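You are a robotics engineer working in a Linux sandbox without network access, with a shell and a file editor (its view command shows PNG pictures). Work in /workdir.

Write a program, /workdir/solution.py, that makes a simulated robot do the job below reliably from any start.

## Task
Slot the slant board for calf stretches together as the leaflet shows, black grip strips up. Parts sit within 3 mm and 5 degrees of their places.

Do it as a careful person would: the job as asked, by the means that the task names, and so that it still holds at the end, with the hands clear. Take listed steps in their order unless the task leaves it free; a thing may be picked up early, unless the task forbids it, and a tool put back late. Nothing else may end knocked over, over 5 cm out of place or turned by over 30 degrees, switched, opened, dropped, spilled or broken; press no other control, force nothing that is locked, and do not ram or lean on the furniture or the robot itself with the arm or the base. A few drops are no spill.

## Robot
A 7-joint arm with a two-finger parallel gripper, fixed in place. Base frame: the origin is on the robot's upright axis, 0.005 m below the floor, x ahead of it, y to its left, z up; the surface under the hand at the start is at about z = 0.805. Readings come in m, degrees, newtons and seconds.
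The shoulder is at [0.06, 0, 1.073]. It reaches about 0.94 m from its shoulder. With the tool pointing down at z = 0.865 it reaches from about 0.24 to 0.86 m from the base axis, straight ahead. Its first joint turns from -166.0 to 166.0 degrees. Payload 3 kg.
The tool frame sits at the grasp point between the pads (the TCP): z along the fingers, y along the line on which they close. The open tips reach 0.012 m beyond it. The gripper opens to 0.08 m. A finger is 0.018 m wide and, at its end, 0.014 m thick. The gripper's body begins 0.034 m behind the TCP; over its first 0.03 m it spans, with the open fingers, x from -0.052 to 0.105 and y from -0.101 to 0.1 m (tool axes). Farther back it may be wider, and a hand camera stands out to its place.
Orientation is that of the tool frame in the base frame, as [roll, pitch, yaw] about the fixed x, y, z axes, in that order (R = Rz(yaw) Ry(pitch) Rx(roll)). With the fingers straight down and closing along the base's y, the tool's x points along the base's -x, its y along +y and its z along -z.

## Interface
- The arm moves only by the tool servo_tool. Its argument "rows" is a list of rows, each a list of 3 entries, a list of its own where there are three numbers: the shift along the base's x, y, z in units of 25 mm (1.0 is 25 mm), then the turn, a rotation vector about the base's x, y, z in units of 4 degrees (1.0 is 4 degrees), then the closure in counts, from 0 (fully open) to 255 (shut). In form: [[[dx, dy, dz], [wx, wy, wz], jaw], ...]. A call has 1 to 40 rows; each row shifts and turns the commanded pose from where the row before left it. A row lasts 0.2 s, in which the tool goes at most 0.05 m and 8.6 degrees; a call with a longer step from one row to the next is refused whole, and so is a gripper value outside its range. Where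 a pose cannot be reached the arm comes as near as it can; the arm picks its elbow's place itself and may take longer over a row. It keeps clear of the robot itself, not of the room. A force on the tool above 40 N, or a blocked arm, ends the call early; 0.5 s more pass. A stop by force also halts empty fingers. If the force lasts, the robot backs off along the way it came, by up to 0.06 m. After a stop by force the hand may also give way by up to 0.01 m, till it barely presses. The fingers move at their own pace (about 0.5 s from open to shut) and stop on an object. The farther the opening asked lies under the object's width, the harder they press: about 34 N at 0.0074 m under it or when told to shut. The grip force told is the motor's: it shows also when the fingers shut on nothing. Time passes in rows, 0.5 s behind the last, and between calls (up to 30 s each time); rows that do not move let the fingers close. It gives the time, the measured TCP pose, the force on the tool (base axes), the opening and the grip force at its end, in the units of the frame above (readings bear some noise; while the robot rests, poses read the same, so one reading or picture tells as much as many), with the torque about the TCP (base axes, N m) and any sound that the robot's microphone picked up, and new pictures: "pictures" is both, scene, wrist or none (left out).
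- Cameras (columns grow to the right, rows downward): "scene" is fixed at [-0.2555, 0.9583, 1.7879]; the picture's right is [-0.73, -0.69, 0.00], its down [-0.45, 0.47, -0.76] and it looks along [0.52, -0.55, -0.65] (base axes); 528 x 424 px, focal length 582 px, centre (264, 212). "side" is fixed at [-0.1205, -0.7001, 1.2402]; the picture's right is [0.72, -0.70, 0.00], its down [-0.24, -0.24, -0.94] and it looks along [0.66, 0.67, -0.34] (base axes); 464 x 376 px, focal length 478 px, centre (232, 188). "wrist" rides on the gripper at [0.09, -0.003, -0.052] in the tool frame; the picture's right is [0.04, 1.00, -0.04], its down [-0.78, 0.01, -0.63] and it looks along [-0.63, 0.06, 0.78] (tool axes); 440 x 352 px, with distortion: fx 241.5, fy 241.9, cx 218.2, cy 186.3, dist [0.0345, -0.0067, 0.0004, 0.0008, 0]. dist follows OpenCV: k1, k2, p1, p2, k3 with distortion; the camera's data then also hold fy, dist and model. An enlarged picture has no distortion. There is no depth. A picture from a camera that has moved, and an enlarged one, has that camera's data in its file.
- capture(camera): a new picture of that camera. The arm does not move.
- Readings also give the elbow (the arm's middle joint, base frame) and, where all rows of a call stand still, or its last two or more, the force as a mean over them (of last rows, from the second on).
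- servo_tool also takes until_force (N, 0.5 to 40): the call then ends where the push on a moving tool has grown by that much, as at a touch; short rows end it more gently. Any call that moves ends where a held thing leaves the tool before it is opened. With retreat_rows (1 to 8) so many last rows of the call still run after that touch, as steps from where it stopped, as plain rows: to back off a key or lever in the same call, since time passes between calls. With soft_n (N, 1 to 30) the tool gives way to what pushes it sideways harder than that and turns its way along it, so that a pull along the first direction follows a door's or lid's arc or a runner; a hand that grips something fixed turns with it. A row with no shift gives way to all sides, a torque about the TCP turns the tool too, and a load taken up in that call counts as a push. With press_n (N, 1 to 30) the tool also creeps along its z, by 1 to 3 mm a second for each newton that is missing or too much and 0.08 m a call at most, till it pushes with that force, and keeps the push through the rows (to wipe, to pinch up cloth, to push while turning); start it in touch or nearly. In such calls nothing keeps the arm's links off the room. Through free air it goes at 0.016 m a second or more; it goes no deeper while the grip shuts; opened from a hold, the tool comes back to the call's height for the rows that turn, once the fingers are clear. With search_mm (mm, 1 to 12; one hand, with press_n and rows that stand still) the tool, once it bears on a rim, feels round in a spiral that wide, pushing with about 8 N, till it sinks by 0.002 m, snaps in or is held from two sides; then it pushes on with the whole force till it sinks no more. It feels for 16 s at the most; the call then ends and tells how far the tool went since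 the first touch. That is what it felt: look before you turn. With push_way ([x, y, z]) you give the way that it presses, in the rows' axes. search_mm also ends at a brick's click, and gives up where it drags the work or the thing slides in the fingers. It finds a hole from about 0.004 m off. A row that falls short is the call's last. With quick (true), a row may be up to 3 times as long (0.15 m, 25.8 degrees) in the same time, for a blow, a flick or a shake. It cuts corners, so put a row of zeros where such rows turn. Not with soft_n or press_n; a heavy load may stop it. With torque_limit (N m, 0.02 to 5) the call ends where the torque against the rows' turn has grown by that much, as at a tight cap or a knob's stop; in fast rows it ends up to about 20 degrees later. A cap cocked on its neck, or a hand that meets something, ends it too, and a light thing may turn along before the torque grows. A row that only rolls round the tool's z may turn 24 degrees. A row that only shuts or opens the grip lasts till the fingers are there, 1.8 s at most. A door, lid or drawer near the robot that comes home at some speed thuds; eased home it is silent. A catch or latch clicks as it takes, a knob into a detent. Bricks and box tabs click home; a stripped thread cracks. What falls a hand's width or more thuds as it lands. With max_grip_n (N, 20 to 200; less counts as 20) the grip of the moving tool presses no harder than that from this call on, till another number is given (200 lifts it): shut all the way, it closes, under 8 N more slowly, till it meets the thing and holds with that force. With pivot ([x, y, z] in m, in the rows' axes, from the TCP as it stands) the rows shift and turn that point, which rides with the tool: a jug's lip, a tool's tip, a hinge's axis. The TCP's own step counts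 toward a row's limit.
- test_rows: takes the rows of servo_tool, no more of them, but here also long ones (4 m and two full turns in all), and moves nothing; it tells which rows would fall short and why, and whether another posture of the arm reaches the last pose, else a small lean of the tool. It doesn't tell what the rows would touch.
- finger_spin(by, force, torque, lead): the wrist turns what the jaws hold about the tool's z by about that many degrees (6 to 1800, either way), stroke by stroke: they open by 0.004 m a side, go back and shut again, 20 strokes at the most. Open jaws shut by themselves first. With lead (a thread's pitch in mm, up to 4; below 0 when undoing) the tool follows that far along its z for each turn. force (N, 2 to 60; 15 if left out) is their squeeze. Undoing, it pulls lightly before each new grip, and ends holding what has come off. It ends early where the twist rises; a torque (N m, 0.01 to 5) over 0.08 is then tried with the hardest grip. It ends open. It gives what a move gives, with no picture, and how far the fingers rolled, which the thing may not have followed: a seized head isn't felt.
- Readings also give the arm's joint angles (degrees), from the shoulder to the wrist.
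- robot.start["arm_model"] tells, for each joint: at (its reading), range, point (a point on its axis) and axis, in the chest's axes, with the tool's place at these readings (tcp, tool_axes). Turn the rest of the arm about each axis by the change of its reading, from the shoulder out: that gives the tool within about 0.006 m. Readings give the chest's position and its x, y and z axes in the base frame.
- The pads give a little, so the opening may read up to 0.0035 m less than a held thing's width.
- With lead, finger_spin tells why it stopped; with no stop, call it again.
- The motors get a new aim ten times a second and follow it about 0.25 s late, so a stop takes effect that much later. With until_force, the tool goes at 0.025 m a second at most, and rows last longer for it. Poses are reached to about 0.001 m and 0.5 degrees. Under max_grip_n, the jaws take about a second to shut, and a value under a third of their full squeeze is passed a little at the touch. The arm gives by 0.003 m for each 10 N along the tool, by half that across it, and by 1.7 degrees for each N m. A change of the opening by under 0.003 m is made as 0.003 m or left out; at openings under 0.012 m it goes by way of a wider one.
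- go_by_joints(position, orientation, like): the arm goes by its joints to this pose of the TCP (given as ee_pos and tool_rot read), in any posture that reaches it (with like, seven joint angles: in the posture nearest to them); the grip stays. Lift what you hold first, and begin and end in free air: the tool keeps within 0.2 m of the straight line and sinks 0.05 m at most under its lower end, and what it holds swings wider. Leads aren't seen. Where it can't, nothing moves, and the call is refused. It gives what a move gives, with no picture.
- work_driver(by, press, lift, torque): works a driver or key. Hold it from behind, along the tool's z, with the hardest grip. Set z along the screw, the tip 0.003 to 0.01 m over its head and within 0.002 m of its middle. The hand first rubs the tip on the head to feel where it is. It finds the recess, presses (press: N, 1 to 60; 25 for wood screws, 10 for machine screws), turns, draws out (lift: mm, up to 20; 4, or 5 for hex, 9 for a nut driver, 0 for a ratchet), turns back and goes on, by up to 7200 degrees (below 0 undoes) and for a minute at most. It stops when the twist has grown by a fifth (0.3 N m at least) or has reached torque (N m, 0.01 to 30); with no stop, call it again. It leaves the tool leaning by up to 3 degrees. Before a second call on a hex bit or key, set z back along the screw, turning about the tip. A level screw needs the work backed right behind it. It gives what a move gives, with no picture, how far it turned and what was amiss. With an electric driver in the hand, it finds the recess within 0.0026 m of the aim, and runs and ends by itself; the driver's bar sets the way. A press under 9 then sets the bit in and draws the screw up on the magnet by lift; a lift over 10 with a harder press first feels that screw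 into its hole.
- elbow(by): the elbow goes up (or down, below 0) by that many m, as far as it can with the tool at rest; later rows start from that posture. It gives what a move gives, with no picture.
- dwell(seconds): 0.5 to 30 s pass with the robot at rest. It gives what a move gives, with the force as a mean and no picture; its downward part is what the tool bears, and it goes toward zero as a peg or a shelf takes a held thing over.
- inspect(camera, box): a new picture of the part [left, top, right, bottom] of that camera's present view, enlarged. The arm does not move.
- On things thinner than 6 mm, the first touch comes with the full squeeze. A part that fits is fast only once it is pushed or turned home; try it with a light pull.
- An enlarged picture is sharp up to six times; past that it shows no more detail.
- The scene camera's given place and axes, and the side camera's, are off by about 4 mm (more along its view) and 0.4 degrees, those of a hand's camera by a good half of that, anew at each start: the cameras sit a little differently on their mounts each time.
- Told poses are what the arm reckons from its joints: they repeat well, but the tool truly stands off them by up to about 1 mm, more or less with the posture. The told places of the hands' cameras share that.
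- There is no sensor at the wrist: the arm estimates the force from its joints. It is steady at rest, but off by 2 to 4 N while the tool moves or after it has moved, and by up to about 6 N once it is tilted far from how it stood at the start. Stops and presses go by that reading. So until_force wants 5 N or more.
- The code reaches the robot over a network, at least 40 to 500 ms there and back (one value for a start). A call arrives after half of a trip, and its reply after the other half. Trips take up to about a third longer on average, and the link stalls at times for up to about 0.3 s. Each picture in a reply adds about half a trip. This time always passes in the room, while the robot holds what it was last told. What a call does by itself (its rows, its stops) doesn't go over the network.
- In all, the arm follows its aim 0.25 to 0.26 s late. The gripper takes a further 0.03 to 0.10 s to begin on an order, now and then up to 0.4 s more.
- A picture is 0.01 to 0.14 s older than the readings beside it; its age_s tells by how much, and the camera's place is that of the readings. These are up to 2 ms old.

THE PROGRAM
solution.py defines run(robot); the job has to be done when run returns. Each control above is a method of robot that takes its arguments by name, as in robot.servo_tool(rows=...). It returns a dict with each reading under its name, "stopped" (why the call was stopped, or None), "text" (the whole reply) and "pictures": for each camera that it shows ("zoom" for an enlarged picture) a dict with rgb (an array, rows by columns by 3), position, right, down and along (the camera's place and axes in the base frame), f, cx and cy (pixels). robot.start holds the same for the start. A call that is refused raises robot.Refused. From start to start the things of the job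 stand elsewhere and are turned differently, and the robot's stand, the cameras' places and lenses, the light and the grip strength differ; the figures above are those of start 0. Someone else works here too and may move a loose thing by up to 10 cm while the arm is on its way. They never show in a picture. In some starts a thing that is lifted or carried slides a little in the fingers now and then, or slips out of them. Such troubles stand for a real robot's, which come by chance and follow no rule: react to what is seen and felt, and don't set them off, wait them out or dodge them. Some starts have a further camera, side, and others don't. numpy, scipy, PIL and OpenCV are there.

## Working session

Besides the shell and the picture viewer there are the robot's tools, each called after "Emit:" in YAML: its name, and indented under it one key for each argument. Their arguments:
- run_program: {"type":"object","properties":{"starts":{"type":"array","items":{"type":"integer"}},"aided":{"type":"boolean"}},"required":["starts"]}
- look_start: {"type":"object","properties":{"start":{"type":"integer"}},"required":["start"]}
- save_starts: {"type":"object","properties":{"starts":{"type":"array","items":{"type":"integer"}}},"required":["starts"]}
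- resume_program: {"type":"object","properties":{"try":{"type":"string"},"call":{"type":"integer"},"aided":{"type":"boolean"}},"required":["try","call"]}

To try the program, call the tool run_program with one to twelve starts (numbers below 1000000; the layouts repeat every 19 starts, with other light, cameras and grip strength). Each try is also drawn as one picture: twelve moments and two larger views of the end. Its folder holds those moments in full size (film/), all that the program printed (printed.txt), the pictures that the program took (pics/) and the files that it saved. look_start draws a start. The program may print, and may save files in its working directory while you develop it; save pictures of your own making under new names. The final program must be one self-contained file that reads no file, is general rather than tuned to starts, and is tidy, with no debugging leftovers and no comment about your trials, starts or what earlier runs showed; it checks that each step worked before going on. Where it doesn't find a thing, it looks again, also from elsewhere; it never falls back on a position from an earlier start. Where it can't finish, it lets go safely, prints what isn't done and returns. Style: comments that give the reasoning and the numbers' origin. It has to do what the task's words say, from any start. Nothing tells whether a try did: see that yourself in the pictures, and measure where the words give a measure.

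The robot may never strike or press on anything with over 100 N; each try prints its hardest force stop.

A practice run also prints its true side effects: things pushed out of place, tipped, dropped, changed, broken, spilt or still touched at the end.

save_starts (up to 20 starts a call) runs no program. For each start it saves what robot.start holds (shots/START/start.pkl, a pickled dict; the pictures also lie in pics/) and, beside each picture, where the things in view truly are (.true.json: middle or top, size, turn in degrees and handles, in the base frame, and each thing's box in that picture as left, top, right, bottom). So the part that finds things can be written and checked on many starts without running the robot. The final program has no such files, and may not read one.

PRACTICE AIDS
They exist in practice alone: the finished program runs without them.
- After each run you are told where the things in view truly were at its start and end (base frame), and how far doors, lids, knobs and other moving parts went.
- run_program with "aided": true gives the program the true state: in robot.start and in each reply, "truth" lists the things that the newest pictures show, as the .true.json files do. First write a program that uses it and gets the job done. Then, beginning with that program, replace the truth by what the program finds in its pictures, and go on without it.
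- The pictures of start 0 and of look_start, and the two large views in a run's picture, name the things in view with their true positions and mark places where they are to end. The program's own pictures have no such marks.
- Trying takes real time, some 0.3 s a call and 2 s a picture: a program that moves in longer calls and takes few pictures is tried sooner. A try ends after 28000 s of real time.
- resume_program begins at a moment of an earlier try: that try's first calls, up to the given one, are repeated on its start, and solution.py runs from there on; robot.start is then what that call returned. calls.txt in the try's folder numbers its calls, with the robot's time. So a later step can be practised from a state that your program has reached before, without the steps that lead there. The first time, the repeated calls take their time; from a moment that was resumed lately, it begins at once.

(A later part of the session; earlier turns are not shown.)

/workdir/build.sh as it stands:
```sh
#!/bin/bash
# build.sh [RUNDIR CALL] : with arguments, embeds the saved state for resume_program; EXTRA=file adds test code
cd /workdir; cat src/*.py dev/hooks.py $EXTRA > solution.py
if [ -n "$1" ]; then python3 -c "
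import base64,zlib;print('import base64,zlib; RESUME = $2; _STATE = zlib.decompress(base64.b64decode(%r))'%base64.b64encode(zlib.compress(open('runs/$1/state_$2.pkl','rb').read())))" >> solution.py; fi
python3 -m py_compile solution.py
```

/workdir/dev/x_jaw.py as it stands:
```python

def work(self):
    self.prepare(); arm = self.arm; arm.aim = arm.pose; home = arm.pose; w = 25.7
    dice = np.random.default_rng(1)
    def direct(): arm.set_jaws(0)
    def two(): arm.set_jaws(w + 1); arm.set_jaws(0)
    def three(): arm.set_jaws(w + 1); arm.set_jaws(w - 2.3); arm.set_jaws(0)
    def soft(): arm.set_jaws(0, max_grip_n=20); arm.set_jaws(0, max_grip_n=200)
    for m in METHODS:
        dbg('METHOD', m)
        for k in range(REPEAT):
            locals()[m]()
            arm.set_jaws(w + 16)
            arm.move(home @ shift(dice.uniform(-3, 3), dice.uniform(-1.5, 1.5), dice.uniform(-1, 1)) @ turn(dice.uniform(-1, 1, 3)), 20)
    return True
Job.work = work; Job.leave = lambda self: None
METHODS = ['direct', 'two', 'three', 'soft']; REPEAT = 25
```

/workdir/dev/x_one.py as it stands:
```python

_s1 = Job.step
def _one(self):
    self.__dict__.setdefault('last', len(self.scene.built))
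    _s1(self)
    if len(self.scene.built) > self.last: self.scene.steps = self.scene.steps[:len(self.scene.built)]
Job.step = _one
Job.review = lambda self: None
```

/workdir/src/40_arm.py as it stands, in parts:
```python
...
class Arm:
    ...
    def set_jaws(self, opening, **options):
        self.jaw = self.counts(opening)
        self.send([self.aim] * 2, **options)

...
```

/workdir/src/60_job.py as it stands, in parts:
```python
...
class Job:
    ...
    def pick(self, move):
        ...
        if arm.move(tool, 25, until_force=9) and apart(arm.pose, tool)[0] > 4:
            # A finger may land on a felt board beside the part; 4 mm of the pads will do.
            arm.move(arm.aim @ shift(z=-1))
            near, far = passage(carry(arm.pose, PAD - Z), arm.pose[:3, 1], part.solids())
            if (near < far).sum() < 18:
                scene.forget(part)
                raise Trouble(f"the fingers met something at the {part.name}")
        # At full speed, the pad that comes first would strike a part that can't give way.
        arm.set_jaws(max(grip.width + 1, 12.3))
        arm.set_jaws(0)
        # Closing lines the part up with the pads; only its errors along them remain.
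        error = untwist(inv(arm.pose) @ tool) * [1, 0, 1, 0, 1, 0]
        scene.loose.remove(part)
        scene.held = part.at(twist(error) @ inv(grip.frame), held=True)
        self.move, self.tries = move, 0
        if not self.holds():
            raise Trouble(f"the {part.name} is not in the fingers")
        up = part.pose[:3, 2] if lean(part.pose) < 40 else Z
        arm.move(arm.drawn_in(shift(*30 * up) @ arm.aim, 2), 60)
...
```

```bash
cd /workdir; grep -n "passed its\|METHOD" runs/043_start122/trace.txt | cut -c1-200; grep -A7 "METHOD" runs/043_start122/trace.txt | cut -c1-120
```

```text
1:METHOD direct
2:   #271 t564 2  [559.3  49.9 831.7] F [-0.8, 2.1, -0.4] w 25.2 42.6 q [ 17  17 -10 136   7  25 -25] stops so far: 1, the hardest at 87 N stopped in row 1: the force on the tool passed its limit at 8
77:METHOD two
178:METHOD three
304:METHOD soft
METHOD direct
   #271 t564 2  [559.3  49.9 831.7] F [-0.8, 2.1, -0.4] w 25.2 42.6 q [ 17  17 -10 136   7  25 -25] stops so far: 1, the
   #272 t566 2  [559.4  49.9 831.7] F [-0.6, 2.1, 0.5] w 42.0 0.0 q [ 17  17 -10 136   7  25 -25] stops so far: 1, the h
   #273 t567 1  [558.9  52.4 831.8] F [0.3, -0.7, 0.1] w 42.0 0.2 q [ 17  17 -10 137   7  24 -24] stops so far: 1, the h
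   #274 t568 2  [559.   52.1 831.8] F [-0.8, -0.4, -0.4] w 25.2 42.8 q [ 17  17 -10 137   6  24 -24] stops so far: 1, th
   #275 t570 2  [559.   52.1 831.8] F [-0.8, -0.5, -0.4] w 42.3 0.2 q [ 17  17 -10 137   6  24 -24] stops so far: 1, the
   #276 t571 2  [557.3  50.4 831.3] F [0.7, -0.5, 1.4] w 42.3 0.1 q [ 16  17  -9 136   8  26 -26] stops so far: 1, the h
   #277 t572 2  [557.5  50.5 831.4] F [0.1, -1.4, 3.1] w 25.2 43.0 q [ 16  17  -9 136   8  26 -26] stops so far: 1, the 
--
METHOD two
   #346 t660 2  [559.2  51.9 831.4] F [-0.1, 0.6, -0.8] w 27.0 0.2 q [ 17  17 -10 136   6  25 -24] stops so far: 1, the 
   #347 t661 2  [559.1  52.  831.5] F [0.0, 0.6, 0.2] w 25.5 43.4 q [ 17  17 -10 136   6  25 -24] stops so far: 1, the h
   #348 t663 2  [559.1  52.  831.6] F [0.0, 0.6, 0.2] w 41.4 0.2 q [ 17  17 -10 136   6  25 -24] stops so far: 1, the ha
   #349 t664 1  [557.1  49.8 831.6] F [1.1, -0.2, 0.6] w 41.4 0.0 q [ 16  17 -10 138   7  24 -24] stops so far: 1, the h
   #350 t665 2  [557.1  49.6 831.5] F [1.0, -0.1, 0.5] w 26.4 0.1 q [ 16  17 -10 138   7  24 -24] stops so far: 1, the h
   #351 t666 2  [557.1  49.6 831.4] F [0.7, 0.1, -0.1] w 25.5 43.1 q [ 16  17 -10 138   7  23 -24] stops so far: 1, the 
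   #352 t668 2  [557.2  49.5 831.7] F [-0.3, -0.3, -0.5] w 41.4 0.1 q [ 16  17 -10 137   7  24 -24] stops so far: 1, the
--
METHOD three
   #446 t792 2  [557.2  52.6 831.9] F [0.9, 0.3, -0.5] w 27.0 0.0 q [ 16  17  -9 137   6  24 -24] stops so far: 1, the h
   #447 t793 2  [557.1  52.7 831.9] F [0.4, 0.8, 0.2] w 25.2 16.5 q [ 16  17  -9 137   6  24 -24] stops so far: 1, the h
   #448 t794 2  [557.1  52.7 831.9] F [0.8, 0.6, -0.4] w 24.9 42.4 q [ 16  17  -9 137   6  24 -24] stops so far: 1, the 
   #449 t795 2  [557.3  52.4 831.9] F [-0.8, 1.2, -0.9] w 42.0 0.0 q [ 16  17  -9 137   6  24 -24] stops so far: 1, the 
   #450 t796 1  [560.3  52.5 830.9] F [-0.2, 1.2, 1.6] w 42.0 0.0 q [ 15  18  -9 136   7  26 -24] stops so far: 1, the h
   #451 t797 2  [560.4  52.4 831.1] F [0.0, 1.3, 1.6] w 27.0 0.1 q [ 15  18  -9 136   7  26 -24] stops so far: 1, the ha
   #452 t799 2  [560.3  52.4 831.1] F [-0.1, 0.9, 1.2] w 25.5 16.9 q [ 15  18  -9 136   6  26 -24] stops so far: 1, the 
--
METHOD soft
   #571 t950 2 {'max_grip_n': 20} [557.6  50.7 831.5] F [-0.6, -0.3, 1.0] w 25.5 17.0 q [ 16  17  -9 136   4  26 -23] st
   #572 t951 2 {'max_grip_n': 200} [557.6  50.8 831.5] F [-0.6, -0.1, 0.9] w 25.5 42.4 q [ 16  17  -9 136   4  26 -23] s
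   #573 t953 2  [557.6  50.8 831.5] F [-0.7, -0.1, 0.9] w 41.4 0.1 q [ 16  17  -9 136   4  26 -23] stops so far: 1, the 
   #574 t954 1  [560.1  53.4 831.7] F [0.8, -1.4, -0.1] w 41.4 0.2 q [ 16  17  -9 136   5  25 -23] stops so far: 1, the 
   #575 t956 2 {'max_grip_n': 20} [560.1  53.4 831.9] F [0.3, -1.4, 1.0] w 25.5 17.1 q [ 16  17  -9 136   5  25 -23] sto
   #576 t958 2 {'max_grip_n': 200} [560.1  53.4 831.9] F [0.6, -1.5, 0.1] w 25.5 43.2 q [ 16  17  -9 136   5  25 -23] st
   #577 t959 2  [560.1  53.4 831.9] F [0.7, -1.4, 0.1] w 41.4 0.1 q [ 16  17  -9 136   5  25 -23] stops so far: 1, the h
```

```bash
cd /workdir; sed -i "s/^METHODS.*/METHODS = ['two']; REPEAT = 1/" dev/x_jaw.py; EXTRA=dev/x_jaw.py ./build.sh 035_start122 270
```

```text
(no output)
```

Emit:
resume_program:
  try: "035_start122"
  call: 277
  aided: true

```text
start 122: the program ran to its end; ended at 569 s after 4 calls; force stops 0; side effects: the hand isn't clear of sb heel; picture: runs/044_start122/film.png
truly, at the start (base frame, m): base plate middle [0.357, 0.324, 0.805], turned -52.0 degrees; low cross rib middle [0.478, 0.151, 0.834], turned 135.0 degrees; tall cross rib middle [0.523, 0.106, 0.853], turned 136.0 degrees; wedge side middle [0.477, 0.434, 0.869], turned 130.0 degrees; wedge side middle [0.53, 0.477, 0.869], turned 130.0 degrees; heel bar middle [0.56, 0.052, 0.82], turned 116.0 degrees; tread slat middle [0.013, 0.73, 0.804], turned -65.0 degrees; tread slat middle [0.104, 0.556, 0.811], turned -46.0 degrees; tread slat middle [0.141, 0.508, 0.811], turned 126.0 degrees; tread slat middle [0.179, 0.463, 0.811], turned 130.0 degrees; tread slat middle [0.595, -0.037, 0.811], turned 134.0 degrees; tread board middle [0.128, 0.55, 0.8], turned -49.0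 degrees; wedge board middle [0.504, 0.455, 0.807], turned -50.0 degrees; middle bench drawer middle [0.417, 0.4, 0.664], slid to 0.0 (shut 0.0, open 0.36)
truly, at the end (base frame, m): base plate middle [0.357, 0.324, 0.805], turned -52.0 degrees; low cross rib middle [0.327, 0.363, 0.832], turned 129.0 degrees; tall cross rib middle [0.409, 0.259, 0.851], turned 129.0 degrees; wedge side middle [0.315, 0.291, 0.881], turned -52.0 degrees; wedge side middle [0.399, 0.358, 0.881], turned -52.0 degrees; heel bar middle [0.56, 0.051, 0.82], turned 116.0 degrees; tread slat middle [0.013, 0.73, 0.804], turned -65.0 degrees; tread slat middle [0.104, 0.556, 0.811], turned -46.0 degrees; tread slat middle [0.141, 0.508, 0.811], turned 126.0 degrees; tread slat middle [0.318, 0.606, 0.804], turned 180.0 degrees; tread slat middle [0.595, -0.037, 0.811], turned 134.0 degrees; rib board middle [0.548, 0.082, 0.806], turned -45.0 degrees; hold timer middle [0.699, 0.169, 0.825], turned -43.0 degrees; add key middle [0.673, 0.2, 0.854], slid to -0.0 (shut 0.0, open 0.002); start key middle [0.703, 0.173, 0.854], slid to -0.0 (shut 0.0, open 0.002); clear key middle [0.732, 0.146, 0.854], slid to -0.0 (shut 0.0, open 0.002)
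truly, parts that move: middle bench drawer slides from 0 (shut) to 360 (open) mm: 0 at the start, 0 to 0 on the way, 0 at the end; add key slides from 0 (shut) to 2 (open) mm: -0 at the start, -0 to -0 on the way, -0 at the end; start key slides from 0 (shut) to 2 (open) mm: -0 at the start, -0 to -0 on the way, -0 at the end; clear key slides from 0 (shut) to 2 (open) mm: -0 at the start, -0 to -0 on the way, -0 at the end
The slant board is put together.
```

```bash
cd /workdir; sed -i "s/^METHODS.*/METHODS = ['soft']; REPEAT = 1/" dev/x_jaw.py; EXTRA=dev/x_jaw.py ./build.sh 035_start122 270
```

```text
(no output)
```

Emit:
resume_program:
  try: "035_start122"
  call: 277
  aided: true

```text
start 122: the program ran to its end; ended at 570 s after 4 calls; force stops 0; side effects: the hand isn't clear of sb heel; picture: runs/045_start122/film.png
truly, at the start (base frame, m): base plate middle [0.357, 0.324, 0.805], turned -52.0 degrees; low cross rib middle [0.478, 0.151, 0.834], turned 135.0 degrees; tall cross rib middle [0.523, 0.106, 0.853], turned 136.0 degrees; wedge side middle [0.477, 0.434, 0.869], turned 130.0 degrees; wedge side middle [0.53, 0.477, 0.869], turned 130.0 degrees; heel bar middle [0.56, 0.052, 0.82], turned 116.0 degrees; tread slat middle [0.013, 0.73, 0.804], turned -65.0 degrees; tread slat middle [0.104, 0.556, 0.811], turned -46.0 degrees; tread slat middle [0.141, 0.508, 0.811], turned 126.0 degrees; tread slat middle [0.179, 0.463, 0.811], turned 130.0 degrees; tread slat middle [0.595, -0.037, 0.811], turned 134.0 degrees; tread board middle [0.128, 0.55, 0.8], turned -49.0 degrees; wedge board middle [0.504, 0.455, 0.807], turned -50.0 degrees; middle bench drawer middle [0.417, 0.4, 0.664], slid to 0.0 (shut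 0.0, open 0.36)
truly, at the end (base frame, m): base plate middle [0.357, 0.324, 0.805], turned -52.0 degrees; low cross rib middle [0.327, 0.363, 0.832], turned 129.0 degrees; tall cross rib middle [0.409, 0.259, 0.851], turned 129.0 degrees; wedge side middle [0.315, 0.291, 0.881], turned -52.0 degrees; wedge side middle [0.399, 0.358, 0.881], turned -52.0 degrees; heel bar middle [0.56, 0.051, 0.82], turned 116.0 degrees; tread slat middle [0.013, 0.73, 0.804], turned -65.0 degrees; tread slat middle [0.104, 0.556, 0.811], turned -46.0 degrees; tread slat middle [0.141, 0.508, 0.811], turned 126.0 degrees; tread slat middle [0.318, 0.606, 0.804], turned 180.0 degrees; tread slat middle [0.595, -0.037, 0.811], turned 134.0 degrees; rib board middle [0.548, 0.082, 0.806], turned -45.0 degrees; hold timer middle [0.699, 0.169, 0.825], turned -43.0 degrees; add key middle [0.673, 0.2, 0.854], slid to -0.0 (shut 0.0, open 0.002); start key middle [0.703, 0.173, 0.854], slid to -0.0 (shut 0.0, open 0.002); clear key middle [0.732, 0.146, 0.854], slid to -0.0 (shut 0.0, open 0.002)
truly, parts that move: middle bench drawer slides from 0 (shut) to 360 (open) mm: 0 at the start, 0 to 0 on the way, 0 at the end; add key slides from 0 (shut) to 2 (open) mm: -0 at the start, -0 to -0 on the way, -0 at the end; start key slides from 0 (shut) to 2 (open) mm: -0 at the start, -0 to -0 on the way, -0 at the end; clear key slides from 0 (shut) to 2 (open) mm: -0 at the start, -0 to -0 on the way, -0 at the end
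The slant board is put together.
```

```bash
cd /workdir; EXTRA=dev/x_jaw.py ./build.sh 042_start130 381
```

```text
(no output)
```

Emit:
resume_program:
  try: "042_start130"
  call: 396
  aided: true

```text
start 130: the program ran to its end; ended at 813 s after 4 calls; force stops 0; side effects: the hand isn't clear of sb heel; picture: runs/046_start130/film.png
truly, at the start (base frame, m): base plate middle [0.469, 0.068, 0.805], turned -90.0 degrees; low cross rib middle [0.461, -0.192, 0.833], turned 97.0 degrees; tall cross rib middle [0.468, -0.256, 0.853], turned 97.0 degrees; wedge side middle [0.639, 0.058, 0.869], turned 97.0 degrees; wedge side middle [0.708, 0.066, 0.869], turned 97.0 degrees; heel bar middle [0.481, -0.294, 0.819], turned 97.0 degrees; tread slat middle [0.346, 0.54, 0.809], turned 18.0 degrees; tread slat middle [0.413, 0.413, 0.811], turned 99.0 degrees; tread slat middle [0.433, 0.35, 0.811], turned 89.0 degrees; tread slat middle [0.422, 0.284, 0.811], turned 89.0 degrees; tread slat middle [0.475, -0.434, 0.809], turned -25.0 degrees; add key middle [0.662, -0.26, 0.853], slid to -0.0 (shut 0.0, open 0.002); rib board middle [0.473, -0.29, 0.806], turned -83.0 degrees; start key middle [0.664, -0.3, 0.853], slid to -0.0 (shut 0.0, open 0.002); clear key middle [0.666, -0.34, 0.853], slid to -0.0 (shut 0.0, open 0.002); hold timer middle [0.658, -0.3, 0.824], turned -87.0 degrees
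truly, at the end (base frame, m): base plate middle [0.469, 0.067, 0.805], turned -90.0 degrees; low cross rib middle [0.469, 0.117, 0.831], turned 91.0 degrees; tall cross rib middle [0.47, -0.017, 0.851], turned 91.0 degrees; wedge side middle [0.415, 0.067, 0.881], turned -90.0 degrees; wedge side middle [0.523, 0.068, 0.881], turned -90.0 degrees; heel bar middle [0.511, -0.558, 0.812], turned -85.0 degrees; tread slat middle [0.346, 0.54, 0.809], turned 18.0 degrees; tread slat middle [0.413, 0.413, 0.811], turned 99.0 degrees; tread slat middle [0.433, 0.35, 0.811], turned 89.0 degrees; tread slat middle [0.631, 0.288, 0.803], turned 135.0 degrees; tread slat middle [0.475, -0.434, 0.809], turned -25.0 degrees; strap ring middle [0.647, -0.415, 0.797], turned 6.0 degrees; right bench drawer middle [0.625, -0.67, 0.663], slid to 0.0 (shut 0.0, open 0.36); clear key middle [0.671, -0.34, 0.853], slid to -0.0 (shut 0.0, open 0.002); rib board middle [0.473, -0.29, 0.806], turned -83.0 degrees; resistance band middle [0.797, -0.61, 0.797], its own corners [[0.677, -0.703, 0.795], [0.865, -0.643, 0.799], [0.846, -0.527, 0.798], [0.659, -0.587, 0.795]], 29% lying open
truly, parts that move: add key slides from 0 (shut) to 2 (open) mm: -0 at the start, -0 to -0 on the way, -0 at the end; start key slides from 0 (shut) to 2 (open) mm: -0 at the start, -0 to -0 on the way, -0 at the end; clear key slides from 0 (shut) to 2 (open) mm: -0 at the start, -0 to -0 on the way, -0 at the end; mat spray trigger turns from 0 (shut) to 20 (open) degrees: -0 at the start, -0 to -0 on the way, -0 at the end; middle bench drawer slides from 0 (shut) to 360 (open) mm: 0 at the start, 0 to 0 on the way, 0 at the end; right bench drawer slides from 0 (shut) to 360 (open) mm: 0 at the start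, 0 to 0 on the way, 0 at the end
The slant board is put together.
```

```bash
cd /workdir; cat dev/ed.py; cat > /tmp/e.py <<'EOF'
from ed import *
import re
p='/workdir/src/60_job.py'; s=open(p).read()
old="""        arm.set_jaws(max(grip.width + 1, 12.3))
        arm.set_jaws(0)
"""
new="""        arm.set_jaws(0, max_grip_n=20)
        arm.set_jaws(0, max_grip_n=200)
"""
assert old in s; open(p,'w').write(s.replace(old,new))
EOF
cd dev; PYTHONPATH=. python3 /tmp/e.py; cd ..; grep -n "=====" runs/042_start132/trace.txt | head -20; EXTRA=dev/x_one.py ./build.sh 042_start132 185
```

```text
def sub(p,a,b,new):
    p='/workdir/'+p; s=open(p).read(); i=s.index(a); j=s.index(b,i) if b else len(s); open(p,'w').write(s[:i]+new+s[j:])
def rep(p,a,b):
    p='/workdir/'+p; s=open(p).read(); assert s.count(a)==1,(p,a,s.count(a)); open(p,'w').write(s.replace(a,b))
24:===== tall rib 0  32 cpu 9
59:===== tall rib 0 held 66 cpu 35
90:===== tall rib 0  94 cpu 35
95:===== low rib 1  98 cpu 36
107:===== low rib 1 held 108 cpu 36
126:===== low rib 1  126 cpu 37
131:===== wedge 2  130 cpu 37
143:===== wedge 2 held 140 cpu 37
183:===== wedge 2  171 cpu 38
190:===== wedge 3  175 cpu 39
201:===== wedge 3 held 185 cpu 39
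318:===== wedge 3 held 274 cpu 47
435:===== wedge 3 held 363 cpu 55
552:===== wedge 3 held 452 cpu 62
561:===== wedge 3  459 cpu 62
572:===== wedge 3 held 469 cpu 62
687:===== wedge 3 held 558 cpu 69
805:===== wedge 3 held 649 cpu 76
919:===== wedge 3 held 738 cpu 81
929:===== wedge 3  748 cpu 81
```

Emit:
resume_program:
  try: "042_start132"
  call: 185
  aided: true

```text
start 132: the program ran to its end; ended at 503 s after 39 calls; force stops 0; side effects: none; picture: runs/047_start132/film.png
truly, at the start (base frame, m): base plate middle [0.363, 0.408, 0.813], turned -49.0 degrees; low cross rib middle [0.529, 0.265, 0.842], turned 130.0 degrees; tall cross rib middle [0.57, 0.216, 0.861], turned 130.0 degrees; wedge side middle [0.516, 0.539, 0.877], turned 133.0 degrees; wedge side middle [0.566, 0.586, 0.877], turned 133.0 degrees; heel bar middle [0.576, 0.148, 0.828], turned 128.0 degrees; tread slat middle [0.054, 0.803, 0.816], turned 19.0 degrees; tread slat middle [0.122, 0.676, 0.819], turned 130.0 degrees; tread slat middle [0.187, 0.645, 0.819], turned 124.0 degrees; tread slat middle [0.306, 0.662, 0.819], turned 128.0 degrees; tread slat middle [0.723, 0.072, 0.816], turned -152.0 degrees; rib board middle [0.592, 0.19, 0.814], turned -50.0 degrees; add key middle [0.736, 0.292, 0.862], slid to -0.0 (shut 0.0, open 0.002); wedge board middle [0.541, 0.562, 0.815], turned -47.0 degrees
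truly, at the end (base frame, m): base plate middle [0.364, 0.408, 0.813], turned -49.0 degrees; low cross rib middle [0.332, 0.445, 0.84], turned 131.0 degrees; tall cross rib middle [0.419, 0.344, 0.859], turned 130.0 degrees; wedge side middle [0.323, 0.372, 0.889], turned -49.0 degrees; wedge side middle [0.405, 0.443, 0.889], turned -49.0 degrees; heel bar middle [0.576, 0.148, 0.828], turned 128.0 degrees; tread slat middle [0.054, 0.803, 0.816], turned 19.0 degrees; tread slat middle [0.122, 0.676, 0.819], turned 130.0 degrees; tread slat middle [0.187, 0.645, 0.819], turned 124.0 degrees; tread slat middle [0.306, 0.662, 0.819], turned 128.0 degrees; tread slat middle [0.723, 0.072, 0.816], turned -152.0 degrees; wedge board middle [0.541, 0.562, 0.815], turned -47.0 degrees; rib board middle [0.592, 0.19, 0.814], turned -50.0 degrees; tread board middle [0.167, 0.657, 0.807], turned -46.0 degrees; middle bench drawer middle [0.44, 0.505, 0.672], slid to 0.0 (shut 0.0, open 0.36); slant board leaflet middle [0.684, 0.67, 0.936], turned -48.0 degrees
truly, parts that move: add key slides from 0 (shut) to 2 (open) mm: -0 at the start, -0 to -0 on the way, -0 at the end; start key slides from 0 (shut) to 2 (open) mm: -0 at the start, -0 to -0 on the way, -0 at the end; clear key slides from 0 (shut) to 2 (open) mm: -0 at the start, -0 to -0 on the way, -0 at the end; middle bench drawer slides from 0 (shut) to 360 (open) mm: 0 at the start, 0 to 0 on the way, 0 at the end; mat spray trigger turns from 0 (shut) to 20 (open) degrees: -0 at the start, -0 to -0 on the way, -0 at the end
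The slant board is put together.
```

```bash
cd /workdir; grep -v "^   #" runs/047_start132/trace.txt | cut -c1-200; cat src/30_vision.py
```

```text
===== wedge 3 held 185 cpu 1
hold 0.85 [0.85] [ 0.22 -0.18 -0.49  0.01  0.26 -0.02] [187]
build 0.9 [-0.07  0.23  0.35  0.   -0.    0.03] [189, 191]
   tall rib 0.82 [ 0.07 -0.1  -0.43  0.1   0.12  0.52]
   low rib 0.81 [-0.18  0.41 -0.28 -0.41  0.04  0.33]
hold 0.89 [0.9, 0.83, 0.89] [-1.78 -0.18 -0.31 -0.02 -0.3   0.09] [194, 195, 196]
settled [-1.29  0.39 85.45 -1.39  0.02 86.09] aim 85.18 stop 0.0 0.0
stirred [-0.67  0.65 81.45 -0.77  0.27 82.09] aim 81.68 stop 0.0 0.0
stirred [-0.73  0.29 44.69 -0.9  -0.36 45.8 ] aim 43.29 stop 0.0 0.0
stirred [-0.43  0.28 41.46 -0.53  0.08 42.09] aim 40.83 stop 0.0 0.0
stirred [-0.38  0.67 40.75 -0.48  0.29 41.39] aim 38.86 stop 0.0 0.0
lowered [-0.38  0.71 38.96 -0.48  0.01 39.6 ] aim 39.33 stop 0.0 0.0
hold 0.89 [0.96, 0.88, 0.85] [ 0.87  0.14  0.15 -0.01 -0.01 -0.04] [207, 208, 209]
stirred [-0.78  0.32 44.83 -0.85  0.13 45.25] aim 43.48 stop 0.0 0.0
stirred [-0.71  0.28 42.19 -0.7   0.45 42.15] aim 40.98 stop 0.0 0.0
stirred [-0.54  0.01 39.72 -0.5  -0.19 39.45] aim 38.48 stop 0.0 0.0
stirred [ 0.3   0.04 21.82  0.34  0.02 21.55] aim 20.64 stop 0.0 0.0
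lowered [0.28 0.16 1.16 0.25 0.01 1.35] aim 1.27 stop 0.0 0.0
===== wedge 3  219 cpu 2
build 0.79 [-0.45  0.07 -0.32 -0.    0.    0.03] [221, 223]
   tall rib 0.92 [ 0.16  0.24 -0.37 -0.11  0.13 -0.6 ]
   low rib 0.84 [-0.22  0.38 -0.11 -0.4  -0.   -0.38]
   wedge 0.86 [ 0.71  0.16  0.42  0.09  0.08 -0.41]
real 560.17 cpu 2.16

# --------------------------------------------------------------------------------------
# Seeing: a coarse search by edges and colours, then a fit of the model's edges.
# --------------------------------------------------------------------------------------

class Part:
    """A part of the kit. Its pose is in the base frame or, while held, in the tool's."""

    def __init__(self, name, frame, scale, held=False):
        self.name, self.pose, self.scale, self.held = name, frame, scale, held
        self.shape = SHAPES[name]
        self.score = 0.0
        self.place = None           # its pose on the plate, once that is settled
        self.set_aside = False      # whether the robot has put it where it lies

    def at(self, frame, held=False):
        return Part(self.name, frame, self.scale, held)

    def stretched(self, tool=None):
        """The pose with the scale in it: from nominal sizes to the base frame."""
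        frame = tool @ self.pose if self.held else self.pose
        return frame @ np.diag([self.scale] * 3 + [1])

    def solids(self, tool=None, pegs=False):
        back = inv(self.stretched(tool)) * self.scale
        return [planes @ back for planes in self.shape.solids + pegs * self.shape.pegs]

    def outline(self, count=60):
        return carry(self.stretched(), np.r_[thinned(self.shape.edges, count)[:, :3], self.shape.corners])

    def corners(self, tool=None):
        return carry(self.stretched(tool), self.shape.corners)

    def middle(self):
        corners = self.shape.corners
        return carry(self.stretched(), (corners.min(0) + corners.max(0)) / 2)


def joined(parts):
    """The parts as one, in the frame of the first."""
    whole = parts[0].at(parts[0].pose)
    whole.shape = shape = Shape()
    for part in parts:
        frame, rows = inv(whole.stretched()) @ part.stretched(), part.shape.edges
        vectors = (rows[:, 3:15].reshape(-1, 3) @ frame[:3, :3].T).reshape(-1, 12)
        shape.edges = np.r_[shape.edges, np.c_[carry(frame, rows[:, :3]), vectors, rows[:, 15:]]]
        shape.solids += [planes @ inv(frame) for planes in part.shape.solids]
    return whole


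def ramp(values, zero, one):
    return np.clip((values - zero) / (one - zero), 0, 1)


def thinned(rows, count):
    return rows[np.linspace(0, len(rows) - 1, count).round().astype(int)]


def sample(image, pixels, how=cv2.INTER_LINEAR):
    """The image at an array of (column, row), of any shape."""
    flat = pixels.reshape(len(pixels), -1, 2).astype(np.float32)
    values = cv2.remap(image, flat, None, how, borderMode=cv2.BORDER_REPLICATE)
    return values.reshape(pixels.shape[:-1] + image.shape[2:])


# How far the cameras may sit off their told poses, along and about their own axes.
HAND_CAMERA_SLACK = [2.5, 2.5, 5, 0.3, 0.3, 0.3]
FIXED_CAMERA_SLACK = [4, 4, 15, 0.4, 0.4, 0.4]


class Camera:
    """A camera's lens, how it sits off its told pose, and the mean grey of its pictures."""

    def __init__(self, name="wrist", picture=None):
        self.name = name
        self.lens = picture and {key: value for key, value in picture.items() if key != "rgb"}
        self.size = picture and np.array(picture["rgb"].shape[1::-1])
        self.error = np.eye(4)
        self.grey = 128.0

    def crop(self, points):
        """The box of pixels that frames the points, given in the camera's frame."""
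        lens, size = self.lens, self.size
        ratio = np.clip(points[:, :2] / np.maximum(points[:, 2:], 1), -1.3, 1.3)
        bulge = 1 + lens.get("dist", [0])[0] * dot(ratio, ratio)[:, None]
        pixels = ratio * bulge * lens["f"] + (lens["cx"], lens["cy"])
        low, high = np.clip([pixels.min(0) - 8, pixels.max(0) + 8], 0, size)
        half = size * np.clip(((high - low) / size).max(), 0.2, 1) / 2
        middle = np.clip((low + high) / 2, half, size - half)
        return [int(value) for value in (*(middle - half), *(middle + half))]


def camera_pose(picture):
    axes = np.c_[picture["right"], picture["down"], picture["along"]]
    return pose(Rotation.from_matrix(axes).as_matrix(), 1000 * np.array(picture["position"]))


class View:
    """An enlarged (so undistorted) picture, with the hand's state when it was taken."""

    DIRECTIONS = 8
    # Brightness and two colour differences. Colour counts more, as shadows have none.
    OPPONENT = np.array([[1 / 3, 1 / 3, 1 / 3], [0.9, -0.9, 0], [0.4, 0.4, -0.8]], np.float32)

    def __init__(self, picture, camera, tool, robot_blocks, distance=470.0):
        self.camera, self.tool, self.distance = camera, tool, distance
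        self.told = camera_pose(picture)
        self.focal = picture["f"]
        self.centre = np.array([picture["cx"], picture["cy"]]) - 0.5
        self.rgb = cv2.GaussianBlur(np.asarray(picture["rgb"], np.float32), (0, 0), 0.6)
        self.size = np.array(self.rgb.shape[1::-1])
        self.hand = [hull(block) for block in robot_blocks]
        self.maps, self.segments = {}, None

    @property
    def pose(self):
        return self.told @ self.camera.error

    @property
    def eye(self):
        return self.pose[:3, 3]

    def project(self, points):
        local = carry(inv(self.pose), points)
        return local[..., :2] / np.maximum(local[..., 2:], 1) * self.focal + self.centre

    def rays(self, pixels):
        flat = (pixels - self.centre) / self.focal
        return unit(np.concatenate([flat, 1 + 0 * flat[..., :1]], -1) @ self.pose[:3, :3].T)

    def meet(self, rays, height):
        return self.eye + rays * (height - self.eye[2]) / rays[..., 2:]

    def frames(self, pixels, margin=3):
        return ((pixels > margin) & (pixels < self.size - 1 - margin)).all(-1)

    def shows(self, points, others=()):
        """Which points are in the picture, behind neither the hand nor the other parts."""
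        result = self.frames(self.project(points))
        result[result] = ~hidden(points[result], self.eye, self.hand, skin=-2.5)
        solids = [planes for other in others for planes in other.solids(self.tool)]
        result[result] = ~hidden(points[result], self.eye, solids, skin=-0.3)
        return result

    def edge_points(self, part, others=()):
        """Shape.edges_from for this picture; the points are still in the part's frame."""
        frame = part.stretched(self.tool)
        rows = part.shape.edges_from(carry(inv(frame), self.eye))
        shows = self.shows(carry(frame, rows[0]), [o for o in others if o is not part])
        return [row[shows] for row in rows]

    def colours(self, rgb):
        """How well pixels go with each of the kit's four colours, from 0 to 1.

        The bounds are wide, for the light, the camera and the wood all vary."""
        red, green, blue = np.moveaxis(np.log(rgb + 8), -1, 0)
        bright = (red + green + blue) / 3 - np.log(self.camera.grey)
        walnut = ramp(red - green, 0.06, 0.16) * ramp(bright, 0.1, -0.2)
        pale = ramp(bright, -0.6, -0.25) * ramp(red - blue, 0.02, 0.17)
        teal = ramp(green - red, 0.05, 0.25) * ramp(abs(green - blue), 0.45, 0.25)
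        black = ramp(bright, -0.05, -0.35) * ramp(abs(red - blue), 0.7, 0.45)
        return np.array([walnut * ramp(red - blue, 0.25, 0.42), pale, teal, black])

    def look_up(self, x, y, layers, cell):
        """Read coarse maps of the picture, whose pixels are `cell` mm wide at its subject,
        along the rays (x, y, 1). The first layers tell how near an edge of each direction
        is, the next ones the colours. Also returns where the picture is clear."""
        shrink = max(round(cell * self.focal / self.distance), 1)
        if shrink not in self.maps:
            rgb = cv2.resize(self.rgb, None, fx=1 / shrink, fy=1 / shrink, interpolation=cv2.INTER_AREA)
            tone = np.log(rgb + 15) @ self.OPPONENT.T
            by_x, by_y = cv2.Sobel(tone, -1, 1, 0) / 4, cv2.Sobel(tone, -1, 0, 1) / 4
            cosine, sine = dot(by_x, by_x) - dot(by_y, by_y), 2 * dot(by_x, by_y)
            power = np.hypot(cosine, sine)
            # Wood grain gives steps of up to 10 %, which count half.
            strength, normal = power / (power + 0.1 ** 2), np.arctan2(sine, cosine) / 2
            edges = [strength * np.sin(normal - k * np.pi / self.DIRECTIONS) ** 8
                     for k in range(self.DIRECTIONS)]
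            edges = [cv2.GaussianBlur(cv2.dilate(edge, None), (0, 0), 0.8) for edge in edges]
            clear = np.pad(np.ones(np.subtract(power.shape, 2), np.uint8), 1)
            self.maps[shrink] = np.r_[edges, self.colours(rgb)].astype(np.float32) * clear, clear
        maps, clear = self.maps[shrink]
        column, row = (np.clip((ray * self.focal + centre + 0.5) / shrink, 0, size - 1).astype(np.int32)
                       for ray, centre, size in zip((x, y), self.centre.tolist(), clear.shape[::-1]))
        index = row * clear.shape[1] + column
        return maps.take(index + layers * clear.size), clear.take(index)

    def direction(self, x, y):
        """The layer for edges that run along (x, y)."""
        return np.rint(np.arctan2(y, x) * (self.DIRECTIONS / np.pi)).astype(np.int32) % self.DIRECTIONS


def likeness(part, frames, views):
    """How well the views go with the part in each of many poses, roughly, from 0 to 1."""
    if len(frames) > 5000:
        return np.concatenate([likeness(part, some, views) for some in np.array_split(frames, 2)])
    # The plate is sought before its size is known, so on coarser maps.
    shape, cell = part.shape, 4.0 if part.name == "plate" else 2.0
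    rows = np.concatenate([thinned(shape.edges[shape.edges[:, -1] == kind], 28)
                           for kind in (LONG, SHORT)]).astype(np.float32)
    points, tangents, face_a, face_b = np.split(rows[:, :12], 4, axis=1)
    patches, normals = np.split(shape.patches.astype(np.float32), 2, axis=1)
    # Half a view with nothing in it is counted in, so that more views make a pose likelier.
    total, seen = np.zeros(len(frames)), 0.5
    for view in views if len(frames) else ():
        local = (inv(view.pose) @ (view.tool if part.held else np.eye(4)) @ frames).astype(np.float32)
        axes, places = local[:, :3, :3], local[:, :3, 3:] / np.float32(part.scale)
        eyes = -(axes * places).sum(1)

        def turned(vectors):
            return (axes.reshape(-1, 3) @ vectors.T).reshape(len(frames), 3, -1)

        def rays(points):
            x, y, z = np.moveaxis(turned(points) + places, 1, 0)
            return x / np.maximum(z, 1), y / np.maximum(z, 1)

        x, y = rays(points)
        along = turned(tangents)
        layers = view.direction(along[:, 0] - x * along[:, 2], along[:, 1] - y * along[:, 2])
        near, clear = view.look_up(x, y, layers, cell)
        shows = clear & ((eyes @ face_a.T > dot(points, face_a)) | (eyes @ face_b.T > dot(points, face_b)))
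        sums, counts = (values.reshape(len(frames), 2, -1).sum(2) for values in (near * shows, shows))
        score, share = np.sqrt((sums / (counts + 1)).prod(1)), clear.mean(1) ** 2
        agree, clear = view.look_up(*rays(patches), View.DIRECTIONS + shape.colours, cell)
        shows = clear & (eyes @ normals.T - dot(patches, normals) > 0.25 * view.distance)
        for colour in set(shape.colours):
            some = shows & (shape.colours == colour)
            score *= ((agree * some).sum(1) + 1) / (some.sum(1) + 1)
        total, seen = total + share * score, seen + share
    return total / seen


class Match:
    """Edges of the picture that lie within `reach` pixels of a part's edge points."""

    def __init__(self, view, part, others, reach_mm, least_reach=2.0):
        self.view, self.part = view, part
        points, tangents, dark, self.kinds = view.edge_points(part, others)
        self.points = points
        if not len(points):
            return
        frame = part.stretched(view.tool)
        places = carry(frame, points)
        pixels = view.project(places)
        along = unit(view.project(carry(frame, points + 0.1 * tangents)) - pixels)
        self.normals = normals = along[:, ::-1] * (1, -1)
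        darker = np.sign(dot(view.project(carry(frame, points + 0.1 * dark)) - pixels, normals))
        self.per_mm = view.focal / norm(places - view.eye, axis=1)
        reach = np.clip(reach_mm * self.per_mm, least_reach, 40)[:, None]
        self.reach = reach[:, 0]
        steps = np.arange(-np.ceil(reach.max()) - 1, np.ceil(reach.max()) + 1.1, 0.5)
        # Three parallel cuts across each edge point, averaged against the grain.
        cuts = (pixels[:, None, None] + steps[:, None, None] * normals[:, None, None]
                + np.array([[-1.5], [0], [1.5]]) * along[:, None, None])
        profile = sample(view.rgb, cuts, cv2.INTER_CUBIC).mean(2) @ View.OPPONENT.T
        change = profile[:, 2:] - profile[:, :-2]
        size = norm(change, axis=2)
        before, here, after = size[:, :-2], size[:, 1:-1], size[:, 2:]
        contrast = here / (profile[:, 2:-2, 0] + 40)
        peak = (here >= before) & (here > after) & (abs(steps[2:-2]) <= reach)
        peak &= change[:, 1:-1, 0] * darker[:, None] <= 0
        merit = peak * contrast ** 0.7 * np.exp(-(steps[2:-2] / reach) ** 2)
        best = np.arange(len(points)), merit.argmax(1)
        curve = np.minimum(before[best] - 2 * here[best] + after[best], -1e-6)
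        self.offsets = steps[2:-2][best[1]] + np.clip(
            0.25 * (before[best] - after[best]) / curve, -0.5, 0.5)
        self.pixels = pixels + self.offsets[:, None] * normals
        # Below 1 % a pixel an edge is lost in the camera's grain.
        self.weights = peak[best] * ramp(contrast[best], 0.008, 0.05)

    def errors(self):
        """Distances to the matched edges in pixels, and how they change with the part's
        pose, the camera's pose and the scale."""
        view, part = self.view, self.part
        to_camera = inv(view.pose) @ part.stretched(view.tool)
        local = carry(to_camera, self.points)
        ratio = local[:, :2] / local[:, 2:]
        errors = dot(ratio * view.focal + view.centre - self.pixels, self.normals)
        slope = np.c_[self.normals, -dot(ratio, self.normals)] * view.focal / local[:, 2:]
        own = slope @ to_camera[:3, :3] / part.scale
        by_part = np.c_[own, np.radians(np.cross(self.points * part.scale, own))]
        by_camera = -np.c_[slope, np.radians(np.cross(local, slope))]
        return errors, by_part, by_camera, dot(own, self.points)


def fit(parts, views, slack, others=(), reaches=(4, 2.5, 1.5, 1, 0.6), camera_slack=None,
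        scale_slack=1e-6):
    """Move the parts until their edges lie on those in the pictures.

    slack says how far each part may be from its pose, along and about its own axes. With
    camera_slack, the camera of the last view is corrected too; with scale_slack, the scale."""
    count, camera = len(parts), views[-1].camera
    firsts = [part.pose for part in parts]
    first_error, first_scale = camera.error, parts[0].scale
    stiffness = 1 / np.r_[np.broadcast_to(slack, (count, 6)).ravel(),
                          camera_slack or [1e-4] * 6, scale_slack] ** 2
    everything = list(parts) + [other for other in others if other not in parts]
    for reach in reaches:
        matches = [(k, Match(view, part, everything, reach))
                   for k, part in enumerate(parts) for view in views]
        for _ in range(4):
            gone = [untwist(inv(first) @ part.pose) for first, part in zip(firsts, parts)]
            gone += [untwist(inv(first_error) @ camera.error), [parts[0].scale - first_scale]]
            curvature, gradient = np.diag(stiffness), stiffness * np.concatenate(gone)
            for k, match in matches:
                if len(match.points):
                    errors, by_part, by_camera, by_scale = match.errors()
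                    slopes = np.c_[by_part, by_camera * (match.view.camera is camera), by_scale]
                    # Cauchy weights: a point that has caught a foreign edge counts little.
                    weights = match.weights / (1 + (4 * errors / match.reach) ** 2)
                    # However sharp the picture, the model is no better than some 0.3 mm,
                    # and some ten neighbouring points share their error.
                    weights = 0.1 * weights / (0.5 ** 2 + (0.3 * match.per_mm) ** 2)
                    columns = np.r_[6 * k:6 * k + 6, 6 * count:6 * count + 7]
                    curvature[np.ix_(columns, columns)] += slopes.T * weights @ slopes
                    gradient[columns] += slopes.T @ (weights * errors)
            step = -np.linalg.solve(curvature, gradient)
            for k, part in enumerate(parts):
                part.pose = part.pose @ twist(step[6 * k:6 * k + 6])
                part.scale += step[-1]
            if camera_slack:
                camera.error = camera.error @ twist(step[-7:-1])


# Scores of judge(): a true pose gets 0.6 to 0.95, an empty place about 0.2.
SURE, SEEN, GONE = 0.7, 0.5, 0.38


def judge(part, views, others=()):
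    """How well the pictures bear out the part's pose, from 0 to 1: by the shares of each
    kind of edge point that have an edge within 0.5 mm (or a pixel)."""
    hits = {LONG: [], SHORT: [], ROUND: []}
    for view in views:
        match = Match(view, part, others, 2, least_reach=3.5)
        if len(match.points):
            near = abs(match.offsets) < np.maximum(0.5 * match.per_mm, 0.8)
            for kind in hits:
                hits[kind] += list((near * ramp(match.weights, 0, 0.5))[match.kinds == kind])
    # A handful of points could match anything, so each kind starts with a few misses.
    shares = [sum(some) / (len(some) + 3) for some in hits.values() if len(some) > 5]
    return np.prod(shares) ** (1 / len(shares)) if shares else 0.0


def reconcile(plate, views, height=None):
    """Set the plate's pose, its scale and the error of the hand's camera so that the views
    agree. The plate's height may be given. Returns how far the worst view is still off.

    Each posture of the arm has its own error, so each view is first fitted alone, and then
    all count alike. A small tilt of the hand that they share is allowed for."""
    sightings = {}
    for view in views:
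        seen = plate.at(plate.pose)
        fit([seen], [view], [2, 2, 2, 0.5, 0.5, 0.5], reaches=(3, 2, 1.5, 1, 0.6))
        if judge(seen, [view]) > SURE:
            sightings[view] = inv(view.pose) @ seen.pose
    if len(sightings) < len(views) - 2:
        return np.inf

    def unpack(values):
        frame = shift(*values[:3]) @ plate.pose @ turn(values[3] * Z)
        return frame, 1 + values[4] / 100, twist(values[5:11]), np.r_[values[11:], 0]

    def misses(values):
        frame, growth, error, tilt = unpack(values)
        return np.array([untwist(inv(frame) @ turn_about(view.tool[:3, 3], tilt) @ view.told @ error
                                 @ pose(seen[:3, :3], growth * seen[:3, 3]))
                         for view, seen in sightings.items()])

    def residuals(values):
        # The arm's poses scatter by some 0.3 mm and 0.07 degrees; one view tells the plate's
        # tilt to 0.2 degrees.
        return np.r_[(misses(values) / [0.3, 0.3, 0.4, 0.2, 0.2, 0.07]).ravel(),
                     values[5:] / np.r_[HAND_CAMERA_SLACK, 0.15, 0.15],
                     0 if height is None else (plate.pose[2, 3] + values[2] - height) / 0.1]

    values = least_squares(residuals, np.zeros(13)).x
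    worst = norm(misses(values)[:, :3], axis=1).max()
    plate.pose, growth, views[0].camera.error, _ = unpack(values)
    plate.scale *= growth
    return worst


def clash(part, others):
    """Whether the part takes up the same room as one of the others."""
    for other in others:
        for a, b in ((part, other), (other, part)):
            points, normals = np.split(a.shape.patches, 2, axis=1)
            if (depth_in(carry(a.stretched(), points - 4 * normals), b.solids()) > -2).mean() > 0.1:
                return True
    return False



def lies_over(part, other):
    """Whether some of the part is straight above the other, by more than a graze."""
    enter, _ = passage(part.outline(200), -Z, other.solids())
    return part is not other and ((enter > -3) & (enter < 300)).sum() > 10
```

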